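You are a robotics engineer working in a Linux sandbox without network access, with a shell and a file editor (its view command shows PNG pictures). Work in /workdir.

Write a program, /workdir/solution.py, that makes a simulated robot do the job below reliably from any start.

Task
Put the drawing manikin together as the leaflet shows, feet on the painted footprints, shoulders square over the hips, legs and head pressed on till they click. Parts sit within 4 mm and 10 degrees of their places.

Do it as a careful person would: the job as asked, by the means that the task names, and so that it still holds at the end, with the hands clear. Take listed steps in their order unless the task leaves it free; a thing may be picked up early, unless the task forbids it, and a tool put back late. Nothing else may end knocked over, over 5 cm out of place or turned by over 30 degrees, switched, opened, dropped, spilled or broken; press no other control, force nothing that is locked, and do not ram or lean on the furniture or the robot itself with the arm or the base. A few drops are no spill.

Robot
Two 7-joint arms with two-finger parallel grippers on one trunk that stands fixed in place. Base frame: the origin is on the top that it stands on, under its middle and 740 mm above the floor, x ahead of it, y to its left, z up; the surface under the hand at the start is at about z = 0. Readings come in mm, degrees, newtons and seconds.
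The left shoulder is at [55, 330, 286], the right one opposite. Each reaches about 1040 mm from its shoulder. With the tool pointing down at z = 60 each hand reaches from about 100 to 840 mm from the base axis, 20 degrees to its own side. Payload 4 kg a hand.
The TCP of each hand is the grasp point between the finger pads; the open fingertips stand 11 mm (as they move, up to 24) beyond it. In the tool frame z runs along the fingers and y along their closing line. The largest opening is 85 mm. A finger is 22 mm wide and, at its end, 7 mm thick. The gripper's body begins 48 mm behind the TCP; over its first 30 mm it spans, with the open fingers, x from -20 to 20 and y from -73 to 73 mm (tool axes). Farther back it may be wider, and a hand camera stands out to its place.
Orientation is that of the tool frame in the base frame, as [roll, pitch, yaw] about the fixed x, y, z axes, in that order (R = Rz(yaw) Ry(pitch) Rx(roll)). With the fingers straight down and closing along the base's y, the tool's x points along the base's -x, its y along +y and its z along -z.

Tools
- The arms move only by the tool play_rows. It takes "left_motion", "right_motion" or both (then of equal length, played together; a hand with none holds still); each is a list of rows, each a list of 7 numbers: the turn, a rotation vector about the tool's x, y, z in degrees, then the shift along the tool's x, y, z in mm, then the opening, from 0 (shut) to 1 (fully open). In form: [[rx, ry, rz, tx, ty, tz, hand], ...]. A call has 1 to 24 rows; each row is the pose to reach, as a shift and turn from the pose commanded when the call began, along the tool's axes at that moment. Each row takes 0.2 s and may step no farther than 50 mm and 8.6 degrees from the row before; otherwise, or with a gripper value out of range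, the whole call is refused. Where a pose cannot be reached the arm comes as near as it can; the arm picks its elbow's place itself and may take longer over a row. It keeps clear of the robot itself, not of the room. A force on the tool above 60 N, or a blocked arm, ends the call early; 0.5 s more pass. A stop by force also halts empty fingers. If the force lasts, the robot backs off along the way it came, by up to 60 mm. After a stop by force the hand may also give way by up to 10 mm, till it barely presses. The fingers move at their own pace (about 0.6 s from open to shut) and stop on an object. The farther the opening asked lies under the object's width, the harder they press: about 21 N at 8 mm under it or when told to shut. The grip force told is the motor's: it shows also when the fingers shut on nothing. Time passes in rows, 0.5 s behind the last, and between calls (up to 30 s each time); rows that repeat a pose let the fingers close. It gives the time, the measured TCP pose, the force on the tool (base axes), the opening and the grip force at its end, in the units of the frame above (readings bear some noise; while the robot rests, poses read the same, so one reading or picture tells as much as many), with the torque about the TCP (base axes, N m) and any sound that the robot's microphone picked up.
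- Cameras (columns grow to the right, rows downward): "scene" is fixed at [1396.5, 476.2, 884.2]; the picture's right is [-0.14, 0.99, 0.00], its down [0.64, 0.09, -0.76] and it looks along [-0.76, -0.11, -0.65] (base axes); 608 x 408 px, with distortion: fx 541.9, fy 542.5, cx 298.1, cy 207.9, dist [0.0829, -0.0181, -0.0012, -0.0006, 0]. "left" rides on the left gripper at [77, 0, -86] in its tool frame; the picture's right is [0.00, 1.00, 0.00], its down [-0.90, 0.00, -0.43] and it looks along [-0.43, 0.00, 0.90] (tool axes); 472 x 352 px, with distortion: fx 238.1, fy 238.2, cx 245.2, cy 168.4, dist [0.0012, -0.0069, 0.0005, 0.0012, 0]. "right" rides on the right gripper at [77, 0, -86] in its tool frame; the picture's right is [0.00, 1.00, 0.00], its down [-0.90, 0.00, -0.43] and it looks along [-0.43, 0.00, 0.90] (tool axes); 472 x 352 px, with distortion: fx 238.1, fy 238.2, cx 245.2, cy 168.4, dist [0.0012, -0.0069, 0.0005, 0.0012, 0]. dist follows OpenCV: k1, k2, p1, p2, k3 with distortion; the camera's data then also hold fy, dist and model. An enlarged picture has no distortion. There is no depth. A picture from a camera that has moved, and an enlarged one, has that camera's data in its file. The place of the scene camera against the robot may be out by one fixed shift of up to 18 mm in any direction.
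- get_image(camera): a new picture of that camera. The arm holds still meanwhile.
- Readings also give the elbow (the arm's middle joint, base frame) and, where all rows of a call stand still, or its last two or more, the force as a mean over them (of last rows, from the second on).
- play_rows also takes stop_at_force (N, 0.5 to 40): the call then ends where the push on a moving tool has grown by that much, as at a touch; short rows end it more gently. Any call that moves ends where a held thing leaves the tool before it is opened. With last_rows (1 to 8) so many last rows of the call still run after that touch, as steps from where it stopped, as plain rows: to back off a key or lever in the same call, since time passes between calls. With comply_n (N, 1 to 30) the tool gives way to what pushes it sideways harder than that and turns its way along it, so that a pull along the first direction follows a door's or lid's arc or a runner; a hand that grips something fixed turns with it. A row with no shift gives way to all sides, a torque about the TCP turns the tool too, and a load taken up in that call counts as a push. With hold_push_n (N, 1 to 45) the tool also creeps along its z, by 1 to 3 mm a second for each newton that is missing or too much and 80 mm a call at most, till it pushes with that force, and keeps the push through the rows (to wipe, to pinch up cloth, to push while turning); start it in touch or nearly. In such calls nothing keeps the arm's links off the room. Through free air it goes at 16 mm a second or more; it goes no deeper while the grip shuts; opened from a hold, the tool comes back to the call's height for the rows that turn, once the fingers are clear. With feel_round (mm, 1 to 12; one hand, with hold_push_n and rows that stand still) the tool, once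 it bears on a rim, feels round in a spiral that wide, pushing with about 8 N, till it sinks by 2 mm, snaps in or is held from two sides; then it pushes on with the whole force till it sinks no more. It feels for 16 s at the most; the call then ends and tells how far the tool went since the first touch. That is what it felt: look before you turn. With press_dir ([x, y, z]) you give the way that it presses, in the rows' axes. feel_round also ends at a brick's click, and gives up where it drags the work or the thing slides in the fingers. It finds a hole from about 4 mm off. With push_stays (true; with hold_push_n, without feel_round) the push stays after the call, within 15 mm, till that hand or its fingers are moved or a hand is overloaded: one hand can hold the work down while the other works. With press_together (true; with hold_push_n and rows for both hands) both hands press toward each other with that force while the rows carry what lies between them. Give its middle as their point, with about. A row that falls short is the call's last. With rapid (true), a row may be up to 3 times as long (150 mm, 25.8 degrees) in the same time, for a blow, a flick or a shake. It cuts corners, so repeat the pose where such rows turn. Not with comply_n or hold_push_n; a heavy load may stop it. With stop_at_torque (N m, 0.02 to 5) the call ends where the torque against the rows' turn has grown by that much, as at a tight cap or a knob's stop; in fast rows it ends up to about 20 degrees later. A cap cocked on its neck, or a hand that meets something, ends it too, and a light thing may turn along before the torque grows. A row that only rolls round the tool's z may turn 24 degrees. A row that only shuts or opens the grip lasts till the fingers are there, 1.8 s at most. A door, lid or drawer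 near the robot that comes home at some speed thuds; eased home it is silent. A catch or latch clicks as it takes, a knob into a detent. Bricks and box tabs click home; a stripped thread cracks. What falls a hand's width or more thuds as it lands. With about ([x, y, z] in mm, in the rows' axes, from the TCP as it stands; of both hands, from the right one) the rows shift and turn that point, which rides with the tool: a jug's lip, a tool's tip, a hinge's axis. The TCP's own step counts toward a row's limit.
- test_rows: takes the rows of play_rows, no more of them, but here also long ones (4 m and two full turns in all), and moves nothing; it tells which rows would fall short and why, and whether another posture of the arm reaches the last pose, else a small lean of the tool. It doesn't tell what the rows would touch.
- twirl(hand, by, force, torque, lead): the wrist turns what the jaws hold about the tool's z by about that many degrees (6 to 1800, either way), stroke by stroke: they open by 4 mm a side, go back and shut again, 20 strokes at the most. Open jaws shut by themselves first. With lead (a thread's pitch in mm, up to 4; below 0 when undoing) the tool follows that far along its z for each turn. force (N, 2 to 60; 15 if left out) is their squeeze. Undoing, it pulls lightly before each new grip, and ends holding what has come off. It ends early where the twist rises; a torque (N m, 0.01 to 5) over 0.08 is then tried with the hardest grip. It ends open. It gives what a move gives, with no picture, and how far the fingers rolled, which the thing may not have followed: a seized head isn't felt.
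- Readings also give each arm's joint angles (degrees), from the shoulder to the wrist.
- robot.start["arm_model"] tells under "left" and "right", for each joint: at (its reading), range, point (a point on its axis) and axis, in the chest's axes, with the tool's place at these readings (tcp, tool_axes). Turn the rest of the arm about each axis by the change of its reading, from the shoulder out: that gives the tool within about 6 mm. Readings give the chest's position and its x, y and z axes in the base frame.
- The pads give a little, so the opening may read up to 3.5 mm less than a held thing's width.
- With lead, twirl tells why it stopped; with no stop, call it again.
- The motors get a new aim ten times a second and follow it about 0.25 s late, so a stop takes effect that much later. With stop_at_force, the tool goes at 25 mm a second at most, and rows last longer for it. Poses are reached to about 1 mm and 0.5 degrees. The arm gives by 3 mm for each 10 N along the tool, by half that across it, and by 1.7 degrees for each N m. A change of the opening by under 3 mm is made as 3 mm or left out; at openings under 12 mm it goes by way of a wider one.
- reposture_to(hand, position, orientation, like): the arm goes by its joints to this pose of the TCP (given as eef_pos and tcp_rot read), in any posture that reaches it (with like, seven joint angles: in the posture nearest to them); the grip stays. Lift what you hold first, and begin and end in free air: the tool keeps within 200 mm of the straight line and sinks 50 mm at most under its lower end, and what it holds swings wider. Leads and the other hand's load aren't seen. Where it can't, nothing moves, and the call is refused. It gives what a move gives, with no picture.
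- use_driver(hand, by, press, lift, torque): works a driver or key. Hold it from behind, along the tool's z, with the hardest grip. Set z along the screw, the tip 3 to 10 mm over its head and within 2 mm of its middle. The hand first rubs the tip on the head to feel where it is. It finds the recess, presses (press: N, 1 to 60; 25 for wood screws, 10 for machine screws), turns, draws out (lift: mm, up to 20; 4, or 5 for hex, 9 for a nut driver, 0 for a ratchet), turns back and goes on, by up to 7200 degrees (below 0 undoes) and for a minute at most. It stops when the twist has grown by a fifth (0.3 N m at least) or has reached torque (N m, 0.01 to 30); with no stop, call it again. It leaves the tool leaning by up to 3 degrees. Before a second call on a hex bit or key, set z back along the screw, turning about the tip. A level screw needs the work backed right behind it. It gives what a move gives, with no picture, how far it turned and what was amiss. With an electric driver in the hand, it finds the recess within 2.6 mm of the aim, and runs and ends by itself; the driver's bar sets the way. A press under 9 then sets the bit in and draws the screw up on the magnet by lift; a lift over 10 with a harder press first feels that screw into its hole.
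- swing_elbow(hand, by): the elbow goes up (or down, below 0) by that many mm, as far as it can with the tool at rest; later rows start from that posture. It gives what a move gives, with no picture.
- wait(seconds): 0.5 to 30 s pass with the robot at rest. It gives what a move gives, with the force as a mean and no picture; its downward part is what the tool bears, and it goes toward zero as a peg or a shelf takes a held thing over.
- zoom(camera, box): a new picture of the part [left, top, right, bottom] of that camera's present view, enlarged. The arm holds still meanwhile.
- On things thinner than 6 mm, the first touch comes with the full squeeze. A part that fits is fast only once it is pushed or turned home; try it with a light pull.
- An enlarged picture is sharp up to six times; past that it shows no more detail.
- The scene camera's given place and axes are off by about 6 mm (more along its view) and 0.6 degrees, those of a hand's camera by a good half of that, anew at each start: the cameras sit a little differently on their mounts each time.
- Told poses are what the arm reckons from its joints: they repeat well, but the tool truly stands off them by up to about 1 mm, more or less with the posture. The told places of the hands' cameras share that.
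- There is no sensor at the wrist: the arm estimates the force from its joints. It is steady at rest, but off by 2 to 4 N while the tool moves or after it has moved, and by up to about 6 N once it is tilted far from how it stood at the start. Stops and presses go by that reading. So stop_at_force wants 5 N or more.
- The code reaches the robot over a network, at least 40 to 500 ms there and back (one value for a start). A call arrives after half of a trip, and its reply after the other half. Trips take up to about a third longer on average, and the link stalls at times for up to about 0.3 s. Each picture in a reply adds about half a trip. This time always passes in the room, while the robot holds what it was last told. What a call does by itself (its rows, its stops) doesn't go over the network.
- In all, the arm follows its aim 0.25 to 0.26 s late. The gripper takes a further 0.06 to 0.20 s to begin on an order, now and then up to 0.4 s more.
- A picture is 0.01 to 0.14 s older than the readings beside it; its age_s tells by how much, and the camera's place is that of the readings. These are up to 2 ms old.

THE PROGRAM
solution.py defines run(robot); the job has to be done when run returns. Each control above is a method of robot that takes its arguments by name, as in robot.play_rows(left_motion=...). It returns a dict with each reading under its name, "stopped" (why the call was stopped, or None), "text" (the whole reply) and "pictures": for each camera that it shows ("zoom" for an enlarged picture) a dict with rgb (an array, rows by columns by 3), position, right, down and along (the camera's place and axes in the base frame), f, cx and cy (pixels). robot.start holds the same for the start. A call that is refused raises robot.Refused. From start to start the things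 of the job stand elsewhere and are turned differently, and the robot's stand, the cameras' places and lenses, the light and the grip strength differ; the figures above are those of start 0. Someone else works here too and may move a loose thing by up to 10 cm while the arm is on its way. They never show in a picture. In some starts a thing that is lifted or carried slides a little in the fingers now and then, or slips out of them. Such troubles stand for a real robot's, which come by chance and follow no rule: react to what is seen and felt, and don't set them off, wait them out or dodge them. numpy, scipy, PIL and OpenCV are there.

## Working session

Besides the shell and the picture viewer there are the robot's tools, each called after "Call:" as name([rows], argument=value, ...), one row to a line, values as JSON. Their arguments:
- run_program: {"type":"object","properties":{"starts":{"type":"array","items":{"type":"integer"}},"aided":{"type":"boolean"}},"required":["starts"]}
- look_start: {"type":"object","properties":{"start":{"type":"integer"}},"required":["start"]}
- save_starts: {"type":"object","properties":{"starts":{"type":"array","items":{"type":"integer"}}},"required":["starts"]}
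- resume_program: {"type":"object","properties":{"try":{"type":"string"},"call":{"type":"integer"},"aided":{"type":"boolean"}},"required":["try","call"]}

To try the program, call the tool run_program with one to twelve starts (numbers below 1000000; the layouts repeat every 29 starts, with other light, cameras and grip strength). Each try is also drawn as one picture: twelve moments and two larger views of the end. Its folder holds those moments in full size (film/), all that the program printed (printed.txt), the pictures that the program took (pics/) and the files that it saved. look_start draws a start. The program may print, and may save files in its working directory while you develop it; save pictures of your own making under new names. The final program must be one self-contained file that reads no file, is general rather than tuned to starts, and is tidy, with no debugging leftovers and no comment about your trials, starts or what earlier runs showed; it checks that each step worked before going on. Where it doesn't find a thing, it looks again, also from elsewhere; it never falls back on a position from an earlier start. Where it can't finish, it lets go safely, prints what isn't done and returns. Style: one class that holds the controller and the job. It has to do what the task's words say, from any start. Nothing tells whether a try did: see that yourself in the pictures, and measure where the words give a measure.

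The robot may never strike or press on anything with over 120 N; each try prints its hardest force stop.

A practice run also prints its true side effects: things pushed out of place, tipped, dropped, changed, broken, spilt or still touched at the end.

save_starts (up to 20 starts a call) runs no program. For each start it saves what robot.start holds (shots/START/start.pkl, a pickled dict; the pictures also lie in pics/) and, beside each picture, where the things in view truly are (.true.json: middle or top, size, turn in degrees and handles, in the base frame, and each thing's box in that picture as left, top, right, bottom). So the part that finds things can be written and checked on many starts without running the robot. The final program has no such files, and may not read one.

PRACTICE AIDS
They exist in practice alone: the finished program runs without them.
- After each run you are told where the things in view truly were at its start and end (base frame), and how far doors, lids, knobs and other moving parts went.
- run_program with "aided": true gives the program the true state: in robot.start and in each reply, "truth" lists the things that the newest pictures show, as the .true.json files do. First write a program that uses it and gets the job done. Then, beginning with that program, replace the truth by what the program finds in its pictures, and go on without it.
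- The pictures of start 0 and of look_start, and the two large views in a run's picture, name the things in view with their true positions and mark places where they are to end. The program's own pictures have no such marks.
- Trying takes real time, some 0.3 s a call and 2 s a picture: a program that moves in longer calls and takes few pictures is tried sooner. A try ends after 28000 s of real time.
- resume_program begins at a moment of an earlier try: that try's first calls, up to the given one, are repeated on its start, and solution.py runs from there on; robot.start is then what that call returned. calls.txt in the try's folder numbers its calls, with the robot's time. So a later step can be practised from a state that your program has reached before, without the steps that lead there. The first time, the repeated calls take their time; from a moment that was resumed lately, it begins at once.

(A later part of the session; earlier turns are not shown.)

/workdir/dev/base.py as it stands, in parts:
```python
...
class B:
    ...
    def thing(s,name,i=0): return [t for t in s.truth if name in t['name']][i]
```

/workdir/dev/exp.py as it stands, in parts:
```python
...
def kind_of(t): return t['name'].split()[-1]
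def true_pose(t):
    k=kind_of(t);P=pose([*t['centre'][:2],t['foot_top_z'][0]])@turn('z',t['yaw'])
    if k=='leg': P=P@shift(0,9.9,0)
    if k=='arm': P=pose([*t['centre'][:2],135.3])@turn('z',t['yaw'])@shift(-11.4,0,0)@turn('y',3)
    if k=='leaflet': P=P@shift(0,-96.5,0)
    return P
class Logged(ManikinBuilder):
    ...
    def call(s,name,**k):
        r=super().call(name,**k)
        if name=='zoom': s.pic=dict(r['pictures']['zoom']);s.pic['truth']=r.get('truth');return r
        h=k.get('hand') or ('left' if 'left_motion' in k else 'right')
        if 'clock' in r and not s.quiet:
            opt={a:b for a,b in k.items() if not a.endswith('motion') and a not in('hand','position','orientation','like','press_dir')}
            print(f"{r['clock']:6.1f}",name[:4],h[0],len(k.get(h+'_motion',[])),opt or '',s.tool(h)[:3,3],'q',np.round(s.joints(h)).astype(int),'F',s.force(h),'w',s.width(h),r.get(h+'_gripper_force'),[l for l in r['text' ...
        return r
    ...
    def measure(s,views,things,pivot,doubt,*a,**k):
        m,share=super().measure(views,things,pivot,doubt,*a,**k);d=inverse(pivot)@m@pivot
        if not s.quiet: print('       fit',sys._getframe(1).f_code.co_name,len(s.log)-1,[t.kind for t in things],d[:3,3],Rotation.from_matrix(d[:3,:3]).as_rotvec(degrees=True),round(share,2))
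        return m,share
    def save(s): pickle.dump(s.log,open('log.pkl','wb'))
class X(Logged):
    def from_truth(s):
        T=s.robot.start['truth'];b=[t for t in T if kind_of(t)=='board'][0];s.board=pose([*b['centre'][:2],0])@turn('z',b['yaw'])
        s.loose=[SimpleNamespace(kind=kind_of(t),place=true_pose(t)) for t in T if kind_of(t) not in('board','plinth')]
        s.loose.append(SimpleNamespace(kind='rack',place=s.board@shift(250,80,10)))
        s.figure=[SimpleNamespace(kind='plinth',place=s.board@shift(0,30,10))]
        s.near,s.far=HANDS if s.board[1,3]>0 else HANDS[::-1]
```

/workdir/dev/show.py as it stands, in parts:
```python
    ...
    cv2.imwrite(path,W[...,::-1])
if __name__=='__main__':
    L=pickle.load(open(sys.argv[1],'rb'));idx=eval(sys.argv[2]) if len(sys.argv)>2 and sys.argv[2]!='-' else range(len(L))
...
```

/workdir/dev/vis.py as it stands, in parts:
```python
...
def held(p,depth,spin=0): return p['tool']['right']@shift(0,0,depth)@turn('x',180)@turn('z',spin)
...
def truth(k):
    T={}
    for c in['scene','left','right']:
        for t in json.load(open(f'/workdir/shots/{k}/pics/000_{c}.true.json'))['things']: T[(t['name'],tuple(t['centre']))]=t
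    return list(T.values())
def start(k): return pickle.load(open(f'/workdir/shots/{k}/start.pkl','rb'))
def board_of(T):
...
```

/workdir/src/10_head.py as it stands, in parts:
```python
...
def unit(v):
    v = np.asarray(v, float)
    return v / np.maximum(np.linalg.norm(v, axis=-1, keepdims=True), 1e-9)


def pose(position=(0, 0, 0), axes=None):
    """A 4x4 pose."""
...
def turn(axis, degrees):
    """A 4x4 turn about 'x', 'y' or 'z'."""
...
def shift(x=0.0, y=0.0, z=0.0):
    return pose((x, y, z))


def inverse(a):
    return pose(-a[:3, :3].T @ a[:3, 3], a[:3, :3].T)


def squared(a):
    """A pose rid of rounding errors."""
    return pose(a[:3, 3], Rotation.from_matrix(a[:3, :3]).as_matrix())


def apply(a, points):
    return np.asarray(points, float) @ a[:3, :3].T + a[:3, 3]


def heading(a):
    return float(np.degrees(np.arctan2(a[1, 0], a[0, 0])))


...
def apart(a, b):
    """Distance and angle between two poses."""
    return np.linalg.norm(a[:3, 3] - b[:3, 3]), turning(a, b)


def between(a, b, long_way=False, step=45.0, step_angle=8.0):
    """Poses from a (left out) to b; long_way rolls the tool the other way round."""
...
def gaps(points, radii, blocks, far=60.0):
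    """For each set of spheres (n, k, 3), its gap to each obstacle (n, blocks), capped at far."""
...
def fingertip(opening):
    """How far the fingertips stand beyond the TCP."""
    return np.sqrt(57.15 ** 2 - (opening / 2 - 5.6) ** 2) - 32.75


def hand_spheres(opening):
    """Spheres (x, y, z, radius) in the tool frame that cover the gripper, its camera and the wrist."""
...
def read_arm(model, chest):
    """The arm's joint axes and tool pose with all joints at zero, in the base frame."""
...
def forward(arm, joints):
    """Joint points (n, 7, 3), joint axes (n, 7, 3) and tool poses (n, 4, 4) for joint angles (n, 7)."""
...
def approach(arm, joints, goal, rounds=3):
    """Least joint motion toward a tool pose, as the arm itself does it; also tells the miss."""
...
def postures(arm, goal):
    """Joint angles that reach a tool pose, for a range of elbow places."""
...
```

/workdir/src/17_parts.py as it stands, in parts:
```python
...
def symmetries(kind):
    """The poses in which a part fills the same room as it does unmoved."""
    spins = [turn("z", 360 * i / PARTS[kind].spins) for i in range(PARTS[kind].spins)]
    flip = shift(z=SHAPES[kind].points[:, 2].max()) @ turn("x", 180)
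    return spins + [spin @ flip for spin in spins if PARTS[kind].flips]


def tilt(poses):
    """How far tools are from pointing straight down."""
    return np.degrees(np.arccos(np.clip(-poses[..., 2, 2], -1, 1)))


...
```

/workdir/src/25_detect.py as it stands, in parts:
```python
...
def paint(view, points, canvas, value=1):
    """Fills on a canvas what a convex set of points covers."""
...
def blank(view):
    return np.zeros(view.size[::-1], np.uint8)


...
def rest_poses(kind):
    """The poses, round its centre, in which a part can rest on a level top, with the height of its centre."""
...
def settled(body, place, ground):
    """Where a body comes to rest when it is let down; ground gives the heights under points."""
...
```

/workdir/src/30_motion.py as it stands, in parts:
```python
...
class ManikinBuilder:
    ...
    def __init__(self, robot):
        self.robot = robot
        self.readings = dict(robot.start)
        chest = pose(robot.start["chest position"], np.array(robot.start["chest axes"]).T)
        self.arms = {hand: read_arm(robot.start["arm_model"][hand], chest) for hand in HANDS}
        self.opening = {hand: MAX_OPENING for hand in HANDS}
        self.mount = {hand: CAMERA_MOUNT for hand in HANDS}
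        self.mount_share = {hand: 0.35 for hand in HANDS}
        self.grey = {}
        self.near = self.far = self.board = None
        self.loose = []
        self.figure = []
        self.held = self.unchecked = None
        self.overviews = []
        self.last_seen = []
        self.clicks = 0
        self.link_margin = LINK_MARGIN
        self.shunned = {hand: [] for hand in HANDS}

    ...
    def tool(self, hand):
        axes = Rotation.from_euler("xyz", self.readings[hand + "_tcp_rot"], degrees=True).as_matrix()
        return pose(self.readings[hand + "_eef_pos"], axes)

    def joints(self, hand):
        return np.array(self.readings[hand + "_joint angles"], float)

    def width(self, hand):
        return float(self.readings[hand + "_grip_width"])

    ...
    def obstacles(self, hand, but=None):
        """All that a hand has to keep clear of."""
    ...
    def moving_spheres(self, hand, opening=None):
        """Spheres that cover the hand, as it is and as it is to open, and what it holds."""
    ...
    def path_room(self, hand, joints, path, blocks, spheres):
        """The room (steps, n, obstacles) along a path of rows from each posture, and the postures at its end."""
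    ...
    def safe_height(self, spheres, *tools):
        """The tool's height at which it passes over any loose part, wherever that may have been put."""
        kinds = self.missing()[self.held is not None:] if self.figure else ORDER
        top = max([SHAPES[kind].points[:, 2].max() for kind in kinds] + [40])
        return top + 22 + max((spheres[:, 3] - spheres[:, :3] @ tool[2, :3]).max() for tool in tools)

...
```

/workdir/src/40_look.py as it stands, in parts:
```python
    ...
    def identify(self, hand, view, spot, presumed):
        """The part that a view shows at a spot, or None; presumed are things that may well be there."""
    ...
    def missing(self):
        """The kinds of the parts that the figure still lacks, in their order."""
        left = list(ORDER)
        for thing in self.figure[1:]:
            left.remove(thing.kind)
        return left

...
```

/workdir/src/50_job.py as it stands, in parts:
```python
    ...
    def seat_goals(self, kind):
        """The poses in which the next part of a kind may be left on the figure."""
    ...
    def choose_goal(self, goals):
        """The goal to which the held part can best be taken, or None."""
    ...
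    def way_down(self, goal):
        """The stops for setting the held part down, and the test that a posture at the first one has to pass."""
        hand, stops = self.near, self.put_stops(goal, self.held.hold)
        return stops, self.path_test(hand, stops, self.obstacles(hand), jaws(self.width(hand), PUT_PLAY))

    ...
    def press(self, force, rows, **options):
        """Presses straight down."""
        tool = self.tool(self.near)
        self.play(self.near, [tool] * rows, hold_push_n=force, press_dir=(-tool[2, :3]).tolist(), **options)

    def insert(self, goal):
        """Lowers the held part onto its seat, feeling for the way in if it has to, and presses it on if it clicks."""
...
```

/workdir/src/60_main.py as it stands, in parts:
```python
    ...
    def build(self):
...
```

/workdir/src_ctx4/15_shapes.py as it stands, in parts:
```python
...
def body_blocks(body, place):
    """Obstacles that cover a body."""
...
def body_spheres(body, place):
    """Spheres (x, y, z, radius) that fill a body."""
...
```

```bash
cd /workdir; cat > dev/fake.py <<'E'
"""stand-in for the robot: kinematics, ray-cast pictures, crude grasping, seating, slips"""
import pickle,json,os
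from exp import *
COL={'light':(200,155,104),'dark':(112,85,66),'steel':(150,152,158),'black':(35,35,38),'white':(235,235,235),'hole':(25,18,12),'grey':(128,128,128)}
def load_truth(k):
    T={}
    for c in['scene','left','right']:
        for t in json.load(open(f'/workdir/shots/{k}/pics/000_{c}.true.json'))['things']: T[(t['name'],tuple(t['centre']))]=t
    return list(T.values())
def render(items,C,f,c,size):
    W,H=size;v=SimpleNamespace(camera=C,f=f,centre=np.array(c),size=np.array(size))
    u=np.stack(np.meshgrid((np.arange(W)-c[0])/f,(np.arange(H)-c[1])/f),-1);rays=(u@C[:3,:2].T+C[:3,2]).astype(np.float32)
    depth=np.where(rays[...,2]<-.01,-C[2,3]/np.minimum(rays[...,2],-.01),1e5);im=np.empty((H,W,3),np.float32);im[:]=(178,160,134);L=unit((.3,.4,1))
    for body,place in items:
        back=inverse(place);eye=apply(back,C[:3,3])
        for pc in body.pieces:
            m=paint(v,apply(place,pc.points),blank(v))>0
            if not m.any(): continue
            pl=pc.planes[pc.planes[:,:3]@eye+pc.planes[:,3]>0]
            if not len(pl): continue
            n=(pl[:,:3]@place[:3,:3].T).astype(np.float32);t=(-(pl[:,:3]@eye+pl[:,3])).astype(np.float32)/np.minimum(rays[m]@n.T,-1e-3)
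            k=t.argmax(1);d=np.minimum(t[np.arange(len(k)),k],np.linalg.norm(pc.points-eye,axis=1).max());ok=d<depth[m];idx=tuple(a[ok] for a in np.nonzero(m))
            depth[idx]=d[ok];im[idx]=np.array(COL[pc.tone])*(.62+.38*np.clip(n[k[ok]]@L,-.3,1))[:,None]
        for mk in body.marks:
            if mk.tone=='crease': continue
            P=apply(place,mk.points+mk.lift*(abs(mk.lift[2])>1)*.0);nz=place[:3,:3]@unit(mk.lift)
            if (C[:3,3]-P[0])@nz<=0: continue
            m=paint(v,P,blank(v))>0;t=((P[0]+place[:3,:3]@mk.lift-C[:3,3])@nz)/np.minimum(rays[m]@nz,-1e-3)
            ok=np.abs(t-depth[m])<1.;im[tuple(a[ok] for a in np.nonzero(m))]=COL[mk.tone]
    return np.clip(cv2.GaussianBlur(im,(0,0),.5)+np.random.default_rng(0).normal(0,1.5,im.shape),0,255).astype(np.uint8)
class Fake:
    class Refused(Exception): pass
    def __init__(s,k,slip=(),lying=(),seed=0):
        s.rng=np.random.default_rng(seed);s.slip=list(slip)
        s.start=pickle.load(open(f'/workdir/shots/{k}/start.pkl','rb'));T=s.start['truth']=load_truth(k)
        s.r={k:v for k,v in s.start.items() if k not in('pictures','truth','arm_model')}
        chest=pose(s.start['chest position'],np.array(s.start['chest axes']).T);s.arms={h:read_arm(s.start['arm_model'][h],chest) for h in HANDS}
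        b=[t for t in T if kind_of(t)=='board'][0];s.board=pose([*b['centre'][:2],0])@turn('z',b['yaw'])
        s.things=[SimpleNamespace(kind=kind_of(t),place=s.guess(t)) for t in T if kind_of(t) not in('board','plinth','arm')]
        s.plinth=s.board@PLINTH_ON_BOARD
        s.things+=[SimpleNamespace(kind=a,place=b) for a,b in[('rack',s.board@RACK_ON_BOARD),('plinth',s.plinth),('board',s.board)]+[('arm',s.board@x) for x in RACK_SLOTS]]
        for kind in PARTS:
            while sum(t.kind==kind for t in s.things)<ORDER.count(kind): s.things.append(SimpleNamespace(kind=kind,place=s.board@shift(-150,-90,10)));print('ADDED',kind)
        for kind in lying: s.scatter([t for t in s.things if t.kind==kind][0],apply(s.board,(0,0,0)),250)
        s.held=None;s.r['clock']=0.;s.repost=0;s.text=''
        for h in HANDS: s.put(h,np.array(s.r[h+'_joint angles'],float),0)
    def ground(s,p): return 10.*(np.abs(apply(inverse(s.board),p)[...,:2])<(380,150)).all(-1)
    def guess(s,t):
        k=kind_of(t)
        if k not in PARTS or t['tilt']<8 or t['tilt']>170: return true_pose(t)
        b=SHAPES[k];mid=(b.points.min(0)+b.points.max(0))/2;ext=np.diff(t['foot_top_z'])[0]
        R=min(rest_poses(k),key=lambda R:abs(np.degrees(np.arccos(R[2,2].clip(-1,1)))-t['tilt'])+abs(np.ptp(apply(R,b.points)[:,2])-ext))
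        R=turn('z',t['yaw'])@pose(axes=R[:3,:3])@pose(-mid);return settled(b,pose(t['centre'])@R,s.ground)
    def scatter(s,t,near,r):
        b=SHAPES[t.kind];rests=[R for R in rest_poses(t.kind) if abs(R[2,2])<.9]
        for _ in range(500):
            P=settled(b,pose(near*(1,1,0)+[*s.rng.uniform(-r,r,2),10])@turn('z',s.rng.uniform(0,15))@rests[s.rng.integers(len(rests))],s.ground)
            sp=body_spheres(b,P);y=apply(inverse(s.board),sp[:,:3])[:,1]
            if y.max()<150 and y.min()>-220 and gaps(sp[None,:,:3],sp[:,3],[x for o in s.things if o is not t and o.kind not in('board','leaflet') for x in body_blocks(SHAPES[o.kind],o.place)]).min()>3: break
        t.place=P;print('FAKE scatter',t.kind,(inverse(s.board)@P)[:3,3],'up',P[2,:3])
    def T(s,h): return forward(s.arms[h],np.array([s.r[h+'_joint angles']],float))[2][0]
    def put(s,h,q,dt):
        s.r[h+'_joint angles']=q;T=s.T(h);s.r[h+'_eef_pos']=T[:3,3];s.r[h+'_tcp_rot']=Rotation.from_matrix(T[:3,:3]).as_euler('xyz',degrees=True)
        if s.held and s.held[0]==h: s.held[1].place=T@s.held[2]
        s.r['clock']=round(s.r['clock']+dt,1);s.r['text']=s.text;s.text='';return dict(s.r)
    def seat_of(s,t,tol=2.5):
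        for seat in PARTS[t.kind].seats:
            for same in symmetries(t.kind):
                d=inverse(s.plinth@seat)@t.place@same
                if np.hypot(*d[:2,3])<tol and d[2,2]>.99 and -12<d[2,3]<PARTS[t.kind].entry and (PARTS[t.kind].spins>2 or abs(heading(d))<12): return s.plinth@seat@turn('z',heading(d))@inverse(same),d
    def bump(s,h,q):
        sp=hand_spheres(s.r[h+'_grip_width']);P=apply(forward(s.arms[h],q)[2][0],sp[:,:3])
        for t in s.things:
            if not(s.held and s.held[1] is t) and t.kind not in('leaflet',) and s.r[h+'_grip_width']>1:
                g=gaps(P[None],sp[:,3],body_blocks(SHAPES[t.kind],t.place),5).min()
                if g<-1.5: print('FAKE BUMP',t.kind,round(g,1))
    def play_rows(s,**k):
        h='left' if 'left_motion' in k else 'right';q=np.array(s.r[h+'_joint angles'],float)[None];T=forward(s.arms[h],q)[2][0];rows=k[h+'_motion'];prev=np.eye(4)
        assert 1<=len(rows)<=24
        for r in rows:
            D=pose(r[3:6],Rotation.from_rotvec(r[:3],degrees=True).as_matrix());d,a=apart(D,prev);assert d<=50 and a<=8.6,(d,a);prev=D
            q=approach(s.arms[h],q,T@D)[0]
        w=rows[-1][6]*85
        if s.held and s.held[0]==h:
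            t=s.held[1]
            if w>s.r[h+'_grip_width']+1: s.put(h,q[0],0);s.release();s.r[h+'_grip_width']=w
            elif t.kind in s.slip and len(rows)>2 and apart(T,T@prev)[0]>60: s.slip.remove(t.kind);s.put(h,q[0],0);s.held=None;s.scatter(t,t.place[:3,3],100);s.r[h+'_grip_width']=0
            elif 'hold_push_n' in k and PARTS[t.kind].clicks and s.seat_of(t): s.text='heard: snap'
        else:
            if w==0 and s.r[h+'_grip_width']>1:
                for t in s.things:
                    if t.kind not in PARTS: continue
                    H=inverse(T)@t.place;P=apply(H,surface(t.kind));tip=fingertip(25);P=P[(np.abs(P[:,0])<11)&(P[:,2]<tip)&(P[:,2]>tip-38)&(np.abs(P[:,1])<s.r[h+'_grip_width']/2)]
                    if len(P): w=np.ptp(P[:,1])-.7;s.held=(h,t,shift(y=-(P[:,1].max()+P[:,1].min())/2)@H);break
            s.r[h+'_grip_width']=w
        s.bump(h,q);return s.put(h,q[0],.2*len(rows)+.8)
    def release(s):
        t=s.held[1];s.held=None;f=s.seat_of(t)
        if f: t.place=f[0];print('FAKE seated',t.kind,f[1][:3,3],round(heading(f[1]),1))
        else: t.place=settled(SHAPES[t.kind],t.place,s.ground);print('FAKE set down',t.kind,(inverse(s.board)@t.place)[:3,3],t.place[2,:3])
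    def reposture_to(s,hand,like,**k):
        s.repost+=1;return s.put(hand,np.array(like),1+np.abs(np.array(like)-s.r[hand+'_joint angles']).max()/17)
    def zoom(s,camera,box):
        p=s.start['pictures'][camera];size=(472,351) if camera!='scene' else (608,408);z=min(size[0]/(box[2]-box[0]),size[1]/(box[3]-box[1]),20);c=np.array([box[0]+box[2],box[1]+box[3]])/2
        C=s.T(camera)@CAMERA_MOUNT if camera!='scene' else squared(pose(p['position'],np.c_[p['right'],p['down'],p['along']]))
        pic=dict(f=p['f']*z,cx=size[0]/2+(p['cx']-c[0])*z,cy=size[1]/2+(p['cy']-c[1])*z,position=C[:3,3],right=C[:3,0],down=C[:3,1],along=C[:3,2])
        items=[(SHAPES[t.kind],t.place) for t in s.things]+[(f(s.r[h+'_grip_width']),s.T(h)) for h in HANDS for f in(finger_pads,finger_links)]
        pic['rgb']=render(items,C,pic['f'],(pic['cx'],pic['cy']),size);s.r['clock']=round(s.r['clock']+.3,1)
        return {'pictures':{'zoom':pic}}
_S={}
def surface(kind):
    if kind not in _S:
        rng=np.random.default_rng(0);out=[]
        for p in SHAPES[kind].pieces:
            F=p.points[ConvexHull(p.points).simplices];w=rng.dirichlet((1,1,1),(len(F),12));out.append((w@F).reshape(-1,3))
        _S[kind]=np.vstack(out)
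    return _S[kind]
if __name__=='__main__':
    opt=dict(a.split('=') for a in sys.argv[2:]);F=Fake(int(sys.argv[1]),opt.get('slip','').split(','),[a for a in opt.get('lying','').split(',') if a],int(opt.get('seed',0)))
    os.chdir('/tmp');b=Logged(F);t0=time.time()
    try: b.build()
    finally: b.save()
    print('FAKE END clock',F.r['clock'],'cpu',round(time.time()-t0),'seated',sum(bool(F.seat_of(t)) for t in F.things if t.kind in PARTS))
E
python3 - <<'E'
p='/workdir/dev/exp.py';s=open(p).read()
s=s.replace('''        if not s.quiet: print('       fit',''','''        if not s.quiet and sys._getframe(1).f_code.co_name!='refine': print('       fit',''')
s=s.replace('''    def save(s)''','''    def identify(s,hand,view,spot,presumed):
        t0=time.time();t=super().identify(hand,view,spot,presumed);s.log[-1].update(spot=spot,presumed=[(p.kind,p.place.copy()) for p in presumed],missing=s.missing(),found=t and (t.kind,t.place.copy(),t.merit))
        print('       identify',len(s.log)-1,apply(inverse(s.board),spot).round(),[p.kind for p in presumed],'->',t and (t.kind,apply(inverse(s.board)@t.place,SHAPES[t.kind].centre),t.place[2,:3].round(2).tolist(),round(t.merit,2)),round(time.time()-t0,1));return t
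    def choose_grip(s,thing,goals):
        t0=time.time();g=super().choose_grip(thing,goals)
        print('===== grip',thing.kind,len(goals),g and ('cost',round(g.cost),'width',g.width,'at',g.tool[:3,3],'z',g.tool[:3,2],'y',g.tool[:3,1],'tilt',round(float(tilt(thing.place@g.tool)))),round(time.time()-t0,1));return g
    def save(s)''')
open(p,'w').write(s)
E
cd dev; time python3 fake.py 0 > /tmp/o0 2>&1; grep -vE "play|repo| fit " /tmp/o0 | cut -c1-200 | head -70
```

```text
Traceback (most recent call last):
  File "/workdir/dev/fake.py", line 121, in <module>
    try: b.build()
         ~~~~~~~^^
  File "/tmp/built_4749.py", line 1952, in build
    self.survey()
    ~~~~~~~~~~~^^
  File "/tmp/built_4749.py", line 1888, in survey
    self.find_workplace()
    ~~~~~~~~~~~~~~~~~~~^^
  File "/tmp/built_4749.py", line 1447, in find_workplace
    if not self.face(self.far, apply(rough, (end * x, 0, 10)), 400):
           ~~~~~~~~~^^^^^^^^^^^^^^^^^^^^^^^^^^^^^^^^^^^^^^^^^^^^^^^
  File "/tmp/built_4749.py", line 1298, in face
    return self.visit_nearest(hand, goals, opening=MAX_OPENING)
           ~~~~~~~~~~~~~~~~~~^^^^^^^^^^^^^^^^^^^^^^^^^^^^^^^^^^
  File "/tmp/built_4749.py", line 1233, in visit_nearest
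    return self.visit(hand, goals[:10], then, opening)
           ~~~~~~~~~~^^^^^^^^^^^^^^^^^^^^^^^^^^^^^^^^^
  File "/tmp/built_4749.py", line 1226, in visit
    return any(self.travel(hand, goal, then and then(goal), opening, effort)
  File "/tmp/built_4749.py", line 1226, in <genexpr>
    return any(self.travel(hand, goal, then and then(goal), opening, effort)
               ~~~~~~~~~~~^^^^^^^^^^^^^^^^^^^^^^^^^^^^^^^^^^^^^^^^^^^^^^^^^^
  File "/tmp/built_4749.py", line 1219, in travel
  File "/tmp/built_4749.py", line 1179, in follow
  File "/workdir/dev/exp.py", line 27, in call
    print(f"{r['clock']:6.1f}",name[:4],h[0],len(k.get(h+'_motion',[])),opt or '',s.tool(h)[:3,3],'q',np.round(s.joints(h)).astype(int),'F',s.force(h),'w',s.width(h),r.get(h+'_gripper_force'),[l for l
                                                                                                                                            ^^^^^^^
AttributeError: 'Logged' object has no attribute 'force'. Did you mean: 'face'?
real	0m16.601s
user	0m12.459s
sys	0m2.833s
```

```bash
cd /workdir/dev; sed -i "s/'F',s.force(h)/'F',np.array(r[h+'_contact_force'])/" exp.py; export OMP_NUM_THREADS=1 OPENBLAS_NUM_THREADS=1; time python3 fake.py 0 > /tmp/o0 2>&1; grep -vE "play|repo| fit " /tmp/o0 | cut -c1-200 | head -70
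```

```text
       identify 6 [-64. 153.  20.] [] -> ('leg', array([-98.8, 133.2,  78.7]), [0.0, -0.0, 1.0], np.float64(1.8)) 6.7
       identify 7 [-111.   70.   20.] [] -> ('chest', array([-124.5,   66.7,   38. ]), [-0.0, -0.0, 1.0], np.float64(1.91)) 8.2
       identify 8 [-214.   28.   20.] [] -> ('leg', array([-226.8,   31.6,   78.7]), [-0.0, -0.0, 1.0], np.float64(1.71)) 3.1
       identify 9 [-213.  111.   20.] [] -> ('hips', array([-212.8,  111.1,   27.2]), [-0.0, 0.0, 1.0], np.float64(1.76)) 7.8
       identify 10 [ 22. -91.  20.] [] -> ('ball', array([ 20.8, -90.8,  20.2]), [0.0, -0.0, 1.0], np.float64(1.88)) 6.1
       identify 11 [137.  90.  20.] [] -> ('neck', array([139.6,  90.4,  16.1]), [0.0, 0.0, 1.0], np.float64(1.87)) 2.9
       identify 15 [-125.   67.   51.] ['chest'] -> ('chest', array([-124.2,   66.8,   38.2]), [0.0, 0.0, 1.0], np.float64(1.68)) 0.3
       identify 16 [ 21. -91.  20.] ['ball'] -> ('ball', array([ 20.7, -90.6,  20.5]), [0.0, -0.0, 1.0], np.float64(1.75)) 0.1
       identify 17 [140.  90.  16.] ['neck'] -> ('neck', array([139.4,  90.4,  16.2]), [0.0, 0.0, 1.0], np.float64(1.89)) 0.1
       identify 18 [ 362. -113.   20.] [] -> ('head', array([ 349.6, -108.1,   29.8]), [0.0, 0.0, 1.0], np.float64(1.92)) 7.2
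       identify 20 [-124.   67.   51.] ['chest'] -> ('chest', array([-124.2,   66.8,   38.3]), [0.0, 0.0, 1.0], np.float64(1.7)) 0.4
       identify 21 [ 21. -91.  20.] ['ball'] -> ('ball', array([ 20.7, -90.5,  20.7]), [0.0, -0.0, 1.0], np.float64(1.73)) 0.1
       identify 22 [139.  90.  16.] ['neck'] -> ('neck', array([139.3,  90.4,  16.4]), [0.0, -0.0, 1.0], np.float64(1.88)) 0.1
       identify 23 [ 350. -108.   30.] ['head'] -> ('head', array([ 349.3, -108. ,   30.1]), [0.0, 0.0, 1.0], np.float64(1.92)) 0.1
       identify 25 [-99. 133.  78.] ['leg'] -> ('leg', array([-98.9, 132.8,  79.2]), [-0.0, -0.0, 1.0], np.float64(1.77)) 0.1
       identify 26 [-227.   32.   78.] ['leg'] -> ('leg', array([-226.7,   31.5,   78.9]), [-0.0, 0.0, 1.0], np.float64(1.69)) 0.4
       identify 27 [-213.  111.   40.] ['hips'] -> ('hips', array([-212.7,  110.9,   27.5]), [-0.0, -0.0, 1.0], np.float64(1.76)) 0.1
       identify 28 [-124.   67.   51.] ['chest'] -> ('chest', array([-124.5,   66.5,   38.4]), [0.0, 0.0, 1.0], np.float64(1.89)) 0.1
       identify 29 [ 21. -91.  21.] ['ball'] -> ('ball', array([ 20.3, -90.7,  20.9]), [0.0, -0.0, 1.0], np.float64(1.83)) 0.1
       identify 30 [139.  90.  16.] ['neck'] -> ('neck', array([139.1,  90.2,  16.5]), [0.0, -0.0, 1.0], np.float64(1.88)) 0.1
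       identify 32 [ 349. -108.   30.] ['head'] -> ('head', array([ 349.3, -107.9,   30.4]), [0.0, 0.0, 1.0], np.float64(1.85)) 0.1
       identify 33 [ 20. -91.  21.] ['ball'] -> ('ball', array([ 21.1, -90.4,  21. ]), [0.0, -0.0, 1.0], np.float64(1.67)) 0.3
       identify 34 [139.  90.  17.] ['neck'] -> ('neck', array([139.5,  90.4,  16.6]), [0.0, -0.0, 1.0], np.float64(1.87)) 0.1
       identify 35 [360.  83.  20.] ['arm'] -> ('arm', array([287.1,  80.5,  97. ]), [-0.05, -0.01, 1.0], np.float64(1.79)) 0.1
       identify 37 [-125.   67.   51.] ['chest'] -> ('chest', array([-124.6,   66.4,   38.5]), [0.0, 0.0, 1.0], np.float64(1.9)) 0.1
       identify 38 [ 21. -90.  21.] ['ball'] -> ('ball', array([ 20.2, -90.7,  21.1]), [0.0, -0.0, 1.0], np.float64(1.83)) 0.1
       identify 39 [139.  90.  17.] ['neck'] -> ('neck', array([138.9,  90.1,  16.7]), [0.0, 0.0, 1.0], np.float64(1.87)) 0.1
       identify 41 [ 20. -91.  21.] ['ball'] -> ('ball', array([ 20.8, -90.7,  21.2]), [-0.0, -0.0, 1.0], np.float64(1.77)) 0.1
       identify 42 [139.  90.  17.] ['neck'] -> ('neck', array([139.2,  90.1,  16.9]), [0.0, -0.0, 1.0], np.float64(1.87)) 0.1
       identify 44 [-99. 133.  79.] ['leg'] -> ('leg', array([-99. , 133.6,  79.4]), [-0.0, 0.0, 1.0], np.float64(1.74)) 0.2
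       identify 45 [-227.   31.   78.] ['leg'] -> ('leg', array([-226.7,   32.2,   79.2]), [-0.0, -0.0, 1.0], np.float64(1.68)) 0.4
       identify 46 [-213.  111.   40.] ['hips'] -> ('hips', array([-212.7,  111.4,   27.7]), [-0.0, 0.0, 1.0], np.float64(1.76)) 0.1
       identify 47 [-125.   66.   51.] ['chest'] -> ('chest', array([-124.6,   67.2,   38.5]), [-0.0, 0.0, 1.0], np.float64(1.9)) 0.1
       identify 48 [ 21. -91.  21.] ['ball'] -> ('ball', array([ 20.2, -90.1,  21.2]), [0.0, -0.0, 1.0], np.float64(1.85)) 0.1
       identify 50 [ 349. -108.   30.] ['head'] -> ('head', array([ 348.8, -107.6,   30.3]), [0.0, 0.0, 1.0], np.float64(1.93)) 0.1
       identify 51 [139.  90.  17.] ['neck'] -> ('neck', array([138.8,  90.5,  16.9]), [0.0, -0.0, 1.0], np.float64(1.87)) 0.1
       identify 52 [ 20. -90.  21.] ['ball'] -> ('ball', array([ 20.3, -89.9,  21.2]), [0.0, -0.0, 1.0], np.float64(1.86)) 0.1
       identify 54 [-213.  111.   40.] ['hips'] -> ('hips', array([-213.4,  110.8,   27.5]), [0.0, -0.0, 1.0], np.float64(1.89)) 0.1
       identify 56 [ 349. -108.   30.] ['head'] -> ('head', array([ 349.1, -108. ,   30.6]), [0.0, 0.0, 1.0], np.float64(1.87)) 0.1
       identify 58 [-227.   32.   79.] ['leg'] -> ('leg', array([-227.4,   32. ,   79.5]), [0.0, -0.0, 1.0], np.float64(1.76)) 0.2
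       identify 59 [-213.  111.   40.] ['hips'] -> ('hips', array([-213. ,  111.3,   27.6]), [0.0, -0.0, 1.0], np.float64(1.79)) 0.3
       identify 61 [ 349. -108.   31.] ['head'] -> ('head', array([ 349.4, -107.5,   30.7]), [0.0, 0.0, 1.0], np.float64(1.82)) 0.1
       identify 62 [197.  55.  20.] ['arm'] -> ('arm', array([213.1,  80.6,  96.9]), [-0.05, -0.0, 1.0], np.float64(1.62)) 0.2
===== grip leg 2 ('cost', 43, 'width', 22.7, 'at', array([  0. ,   0. , 119.1]), 'z', array([-0., -0., -1.]), 'y', array([-0.9, -0.5,  0. ]), 'tilt', 0) 2.8
       identify 64 [-99. 134.  79.] ['leg'] -> ('leg', array([-99.1, 133.2,  79.5]), [-0.0, 0.0, 1.0], np.float64(1.71)) 0.2
       identify 65 [-125.   67.   51.] ['chest'] -> ('chest', array([-124.5,   66.9,   38.3]), [-0.0, 0.0, 1.0], np.float64(1.85)) 0.2
===== grip leg 2 ('cost', 36, 'width', 22.7, 'at', array([  0. ,   0. , 119.1]), 'z', array([-0., -0., -1.]), 'y', array([-0.9, -0.5,  0. ]), 'tilt', 0) 2.7
Trying again: the arm finds no way there.
Trying again: the arm finds no way there.
Trying again: the arm finds no way there.
Trying again: there is no place to set the leg down.
Trying again: there is no place to set the leg down.
Trying again: there is no place to set the leg down.
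Trying again: there is no place to set the leg down.
Trying again: there is no place to set the leg down.
Trying again: there is no place to set the leg down.
Trying again: there is no place to set the leg down.
Trying again: there is no place to set the leg down.
Trying again: there is no place to set the leg down.
Trying again: there is no place to set the leg down.
Trying again: there is no place to set the leg down.
Trying again: there is no place to set the leg down.
Trying again: there is no place to set the leg down.
Trying again: there is no place to set the leg down.
Trying again: there is no place to set the leg down.
Trying again: there is no place to set the leg down.
Trying again: there is no place to set the leg down.
Giving up: too many attempts have failed. Not done: leg put on, leg put on, hips put on, ball put on, chest put on, arm put on, arm put on, neck put on, head put on.
FAKE BUMP chest -12
FAKE BUMP board -10
real	2m48.398s
user	2m39.046s
sys	0m3.107s
```

```bash
cd /workdir/dev; grep -E "play|repo| fit |=====|Trying" /tmp/o0 | cut -c1-180 | head -42
```

```text
   2.7 play r 5  [285.4 180.9 302.6] q [ 65  36  -3  57   2  87 143] F [0. 0. 0.] w 85.0 0.1 ['']
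       fit find_workplace 4 ['board', 'plinth', 'rack'] [2.5 1.7 0.6] [-0.   0.   0.9] 0.96
  10.5 play r 20  [345.7 -61.8 317. ] q [69 12 32 92 -7 77 17] F [0. 0. 0.] w 85.0 0.1 ['']
  15.1 play r 19  [ 400.  -280.2  330. ] q [ 62   6  61  99  -6  78 -90] F [0. 0. 0.] w 85.0 0.1 ['']
  16.9 play l 5  [405.2 312.4 302.3] q [-118  -25  -92   99  -25   81 -150] F [0. 0. 0.] w 85.0 0.1 ['']
  22.3 play l 5  [335.6 149.9 306.2] q [-108  -34  -98   90  -31  103 -168] F [0. 0. 0.] w 85.0 0.1 ['']
  27.2 play l 10  [568.  474.9 302.3] q [-168  -43 -112   64  -39   95 -135] F [0. 0. 0.] w 85.0 0.1 ['']
  31.5 play l 10  [412.1 135.6 302.3] q [-103  -34  -95   90  -34   87 -171] F [0. 0. 0.] w 85.0 0.1 ['']
  34.9 play l 7  [581.9 305.2 302.3] q [-148  -43 -110   66  -40   95 -152] F [0. 0. 0.] w 85.0 0.1 ['']
  38.4 play l 9  [242.5 305.5 302.3] q [ -68  -29  -42  120  -19   83 -147] F [0. 0. 0.] w 85.0 0.1 ['']
  42.2 play l 6  [344.6 401.8 269.7] q [ -88  -25  -53  125  -26   54 -163] F [0. 0. 0.] w 85.0 0.1 ['']
  59.4 repo l 0  [200.6 -70.5 302.3] q [ -89  -19 -147   87  -10   77   93] F [0. 0. 0.] w 85.0 0.1 ['']
  65.6 play l 24  [456.6 201.5 285.3] q [-106  -30  -99   96  -27   71  -27] F [0. 0. 0.] w 85.0 0.1 ['']
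  71.0 play l 23  [691.1 450.9 269.7] q [-158  -60  -87   65  -69   87 -164] F [0. 0. 0.] w 85.0 0.1 ['']
  85.2 repo l 0  [366.9 196.8 403.7] q [-92 -19 -88  84 -19  96  51] F [0. 0. 0.] w 85.0 0.1 ['']
  92.5 repo l 0  [126.  160.1 306.2] q [-48 -32 -46 121 -29 100 159] F [0. 0. 0.] w 85.0 0.1 ['']
  98.1 repo l 0  [193.2 292.7 306.2] q [ 15 -24   0 124   0  80 159] F [0. 0. 0.] w 85.0 0.1 ['']
 102.6 repo l 0  [ 94.4 195.8 306.2] q [ 75 -24   0 124   0  80 159] F [0. 0. 0.] w 85.0 0.1 ['']
 106.5 repo l 0  [248.9 252.  337.2] q [125 -44  43 114  29  99 159] F [0. 0. 0.] w 85.0 0.1 ['']
 111.9 repo l 0  [583.2 650.4 302.3] q [128 -60  96  40  66 109 159] F [0. 0. 0.] w 85.0 0.1 ['']
===== grip leg 2 ('cost', 43, 'width', 22.7, 'at', array([  0. ,   0. , 119.1]), 'z', array([-0., -0., -1.]), 'y', array([-0.9, -0.5,  0. ]), 'tilt', 0) 2.8
 114.0 play l 2  [583.2 650.4 302.3] q [128 -60  96  40  66 109 159] F [0. 0. 0.] w 36.7 0.1 ['']
 120.1 repo l 0  [311.2 312.9 215.4] q [109 -37  71 127  37  71  92] F [0. 0. 0.] w 36.7 0.1 ['']
===== grip leg 2 ('cost', 36, 'width', 22.7, 'at', array([  0. ,   0. , 119.1]), 'z', array([-0., -0., -1.]), 'y', array([-0.9, -0.5,  0. ]), 'tilt', 0) 2.7
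 122.7 play l 3  [287.6 350.8 200.5] q [100 -41  67 132  40  71  94] F [0. 0. 0.] w 36.7 0.1 ['']
       fit confirm 67 ['leg'] [ 0.2  0.4 -0.8] [-0.   0.   0.2] 0.82
 126.8 play l 15 {'stop_at_force': 9} [287.8 351.2 129.7] q [109 -43  84 141  52  59  86] F [0. 0. 0.] w 36.7 0.1 ['']
 127.8 play l 1  [287.8 351.2 129.7] q [109 -43  84 141  52  59  86] F [0. 0. 0.] w 21.99030890047609 0.1 ['']
 129.6 play l 5  [287.8 351.2 164.7] q [104 -42  75 137  45  65  91] F [0. 0. 0.] w 21.99030890047609 0.1 ['']
Trying again: the arm finds no way there.
Trying again: the arm finds no way there.
Trying again: the arm finds no way there.
Trying again: there is no place to set the leg down.
Trying again: there is no place to set the leg down.
Trying again: there is no place to set the leg down.
Trying again: there is no place to set the leg down.
Trying again: there is no place to set the leg down.
Trying again: there is no place to set the leg down.
Trying again: there is no place to set the leg down.
Trying again: there is no place to set the leg down.
Trying again: there is no place to set the leg down.
Trying again: there is no place to set the leg down.
```

```bash
cd /workdir/dev; cat > /tmp/d1.py <<'E'
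import sys;sys.path.insert(0,'/workdir/dev')
from fake import *
F=Fake(0);b=X(F);b.from_truth();b.figure[0].seat=np.eye(4)
F.put('right',np.array([62,6,61,99,-6,78,-90.]),0);F.r['left_grip_width']=22;b.readings.update(F.put('left',np.array([104,-42,75,137,45,65,91.]),0))
leg=min((t for t in b.loose if t.kind=='leg'),key=lambda t:np.linalg.norm(t.place[:2,3]-(287,351)));b.loose.remove(leg);leg.hand='left';leg.hold=inverse(b.tool('left'))@shift(z=35)@leg.place;b.held=leg
h='left';bl=b.obstacles(h);sp=b.moving_spheres(h);T=b.tool(h);print(b.safe_height(sp,T))
room,q=b.path_room(h,b.joints(h)[None],between(T,shift(z=150)@T,step=30),bl,sp)
for r in room[::4,0]: i=np.argsort(r)[:4];print(i,r[i])
print(len(bl),q);print([ (i,(inverse(b.board)@x.place)[:3,3].round()) for i,x in enumerate(bl[:20])])
g=b.choose_goal(b.seat_goals('leg'));st,ok=b.way_down(g);print(st[0][:3,3])
for z in(0,50,100,130):
    P=shift(z=z)@st[0];Q=postures(b.arms[h],P);r=b.room(h,Q,bl,sp);print(z,[(q.round().astype(int)[:3].tolist(),int(a.min()),int(a.argmin())) for q,a in zip(Q,r) if a.min()>-5])
E
python3 /tmp/d1.py
```

```text
279.5702727912417
[13 50 14  8] [21.5 25.  34.3 35. ]
[13 14 45 50] [11.6 38.1 39.  40.3]
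[13  9 45 11] [ 3.8 33.  39.2 39.2]
[13  9 11 45] [-2.2 27.2 35.4 39.4]
[13  9 11 45] [-6.4 23.4 33.4 39.8]
[13  9 11 45] [-9.1 20.5 33.  40.3]
[13  9 11 45] [-10.4  19.2  33.1  40.9]
50 [[ 92.6 -38.7  51.9 115.8  29.   90.7 100.5]]
[(0, array([-549.,   87.,   15.])), (1, array([-549.,   87.,  500.])), (2, array([-739., -194.,  143.])), (3, array([-715., -188.,  495.])), (4, array([-580., -289.,  671.])), (5, array([-468., -395.,  554.])), (6, array([-482., -409.,  409.])), (7, array([   0.,    0., -250.])), (8, array([0., 0., 5.])), (9, array([   0., 1012., 1000.])), (10, array([  -0.,  895., 1368.])), (11, array([-190., 1000.,  458.])), (12, array([-390.,  965.,  457.])), (13, array([-190.,  965.,  457.])), (14, array([ 10., 965., 457.])), (15, array([-620.,  945.,  695.])), (16, array([620., 945., 695.])), (17, array([-213.,  111.,   25.])), (18, array([-213.,  111.,   56.])), (19, array([ 21., -91.,  20.]))]
[449.2 363.7 186.6]
0 [([-52, 61, -98], 16, 45), ([-54, 53, -90], 26, 49), ([-53, 44, -80], 26, 49), ([-50, 36, -69], 26, 49), ([-43, 29, -54], 15, 10), ([-29, 22, -31], 15, 10), ([-5, 19, 0], 26, 49), ([19, 20, 32], 26, 49), ([35, 25, 56], 26, 49), ([43, 33, 72], 26, 49), ([47, 41, 84], 26, 49), ([47, 50, 94], 26, 49), ([46, 58, 103], 26, 49), ([-52, 61, -98], 17, 45), ([-54, 53, -90], 26, 49), ([-53, 44, -80], 26, 49), ([-50, 36, -69], 26, 49), ([19, 20, 32], 26, 49), ([35, 25, 56], 26, 49), ([43, 33, 72], 26, 49), ([47, 41, 84], 26, 49), ([47, 50, 94], 26, 49), ([46, 58, 103], 26, 49), ([124, -61, 80], 22, 45), ([122, -52, 88], 26, 49), ([123, -44, 98], 26, 49), ([125, -35, 109], 25, 10), ([132, -27, 125], 16, 10), ([148, -21, 149], 15, 10), ([-165, -21, -148], 26, 49), ([-150, -27, -125], 26, 49), ([-142, -34, -110], 26, 49), ([-138, -42, -98], 26, 49), ([-137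, -50, -88], 26, 49), ([-138, -59, -79], 26, 49), ([124, -61, 80], 22, 45), ([122, -52, 88], 26, 49), ([122, -43, 98], 26, 49), ([125, -35, 109], 24, 10), ([148, -21, 149], 10, 50), ([-165, -21, -148], 26, 49), ([-149, -27, -125], 26, 49), ([-142, -34, -110], 26, 49), ([-138, -42, -98], 26, 49), ([-137, -50, -88], 26, 49), ([-138, -59, -79], 26, 49)]
50 [([-53, 57, -102], 21, 45), ([-55, 49, -94], 32, 45), ([-55, 41, -84], 40, 45), ([-53, 33, -73], 18, 10), ([-47, 26, -59], 1, 10), ([-33, 19, -36], 2, 10), ([-5, 15, 0], 9, 10), ([23, 17, 36], 50, 10), ([39, 22, 61], 60, 0), ([47, 30, 77], 60, 0), ([49, 38, 89], 60, 0), ([49, 46, 98], 60, 0), ([47, 55, 107], 60, 0), ([-53, 57, -102], 21, 45), ([-55, 49, -94], 32, 45), ([-55, 41, -84], 40, 45), ([-53, 33, -74], 18, 10), ([-33, 19, -36], 0, 50), ([23, 17, 36], 17, 50), ([39, 22, 61], 60, 0), ([47, 30, 77], 60, 0), ([49, 38, 89], 60, 0), ([49, 46, 98], 60, 0), ([47, 55, 107], 60, 0), ([123, -57, 76], 27, 45), ([121, -49, 84], 37, 45), ([120, -40, 93], 44, 10), ([122, -32, 104], 12, 10), ([128, -24, 120], 1, 10), ([144, -17, 144], 3, 10), ([-161, -18, -143], 56, 50), ([-145, -24, -120], 60, 0), ([-139, -31, -105], 60, 0), ([-136, -39, -94], 60, 0), ([-135, -47, -84], 60, 0), ([-137, -55, -76], 60, 0), ([123, -57, 76], 27, 45), ([121, -49, 84], 37, 45), ([120, -40, 93], 44, 10), ([122, -32, 104], 12, 10), ([144, -17, 144], 3, 10), ([-161, -18, -143], 22, 50), ([-145, -24, -120], 60, 0), ([-138, -31, -105], 60, 0), ([-136, -39, -94], 60, 0), ([-135, -47, -84], 60, 0), ([-137, -55, -76], 60, 0)]
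100 [([-53, 53, -105], 26, 45), ([-55, 46, -97], 36, 45), ([-56, 38, -88], 36, 10), ([-55, 31, -77], 9, 10), ([-50, 23, -63], -4, 10), ([-5, 12, 0], -3, 10), ([26, 14, 40], 35, 10), ([43, 19, 65], 60, 0), ([50, 27, 81], 60, 0), ([51, 35, 93], 60, 0), ([50, 43, 102], 60, 0), ([47, 51, 110], 60, 0), ([-53, 53, -105], 26, 45), ([-55, 46, -97], 36, 45), ([-56, 38, -88], 36, 10), ([-55, 31, -77], 9, 10), ([26, 14, 40], 9, 50), ([43, 19, 65], 53, 50), ([50, 27, 81], 60, 0), ([51, 35, 93], 60, 0), ([50, 43, 102], 60, 0), ([47, 51, 110], 60, 0), ([123, -53, 73], 31, 45), ([120, -46, 81], 40, 45), ([119, -37, 89], 32, 10), ([119, -29, 100], 4, 10), ([-157, -16, -139], 52, 10), ([-142, -22, -116], 60, 0), ([-136, -29, -101], 60, 0), ([-134, -36, -90], 60, 0), ([-135, -44, -81], 60, 0), ([-137, -51, -73], 60, 0), ([123, -53, 73], 32, 45), ([120, -45, 80], 40, 45), ([119, -37, 89], 32, 10), ([119, -29, 100], 3, 10), ([-157, -16, -139], 15, 50), ([-142, -22, -116], 60, 0), ([-136, -29, -101], 60, 0), ([-134, -36, -90], 60, 0), ([-135, -44, -81], 60, 0), ([-137, -51, -73], 60, 0)]
130 [([-53, 51, -106], 30, 45), ([-55, 44, -98], 37, 45), ([-56, 37, -89], 30, 10), ([-56, 30, -79], 5, 10), ([28, 13, 42], 28, 10), ([44, 18, 67], 60, 0), ([51, 25, 83], 60, 0), ([52, 33, 94], 60, 0), ([50, 41, 103], 60, 0), ([47, 49, 111], 53, 50), ([-53, 51, -106], 30, 45), ([-55, 44, -98], 37, 45), ([-56, 37, -89], 29, 10), ([-56, 29, -79], 5, 10), ([28, 13, 42], 5, 50), ([45, 18, 67], 47, 50), ([51, 26, 83], 60, 0), ([52, 34, 94], 60, 0), ([50, 41, 103], 60, 0), ([47, 49, 111], 52, 50), ([123, -51, 71], 35, 45), ([120, -44, 79], 42, 45), ([118, -36, 88], 26, 10), ([118, -28, 98], 0, 10), ([-156, -15, -137], 46, 10), ([-141, -21, -114], 60, 0), ([-136, -28, -100], 60, 0), ([-134, -35, -89], 60, 0), ([-135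, -42, -80], 60, 0), ([-137, -49, -71], 52, 50), ([123, -51, 71], 35, 45), ([120, -44, 79], 42, 45), ([118, -36, 87], 26, 10), ([118, -28, 98], -1, 50), ([-156, -15, -137], 13, 50), ([-141, -21, -114], 58, 50), ([-136, -28, -100], 60, 0), ([-134, -35, -89], 60, 0), ([-135, -42, -80], 60, 0), ([-137, -49, -71], 51, 50)]
```

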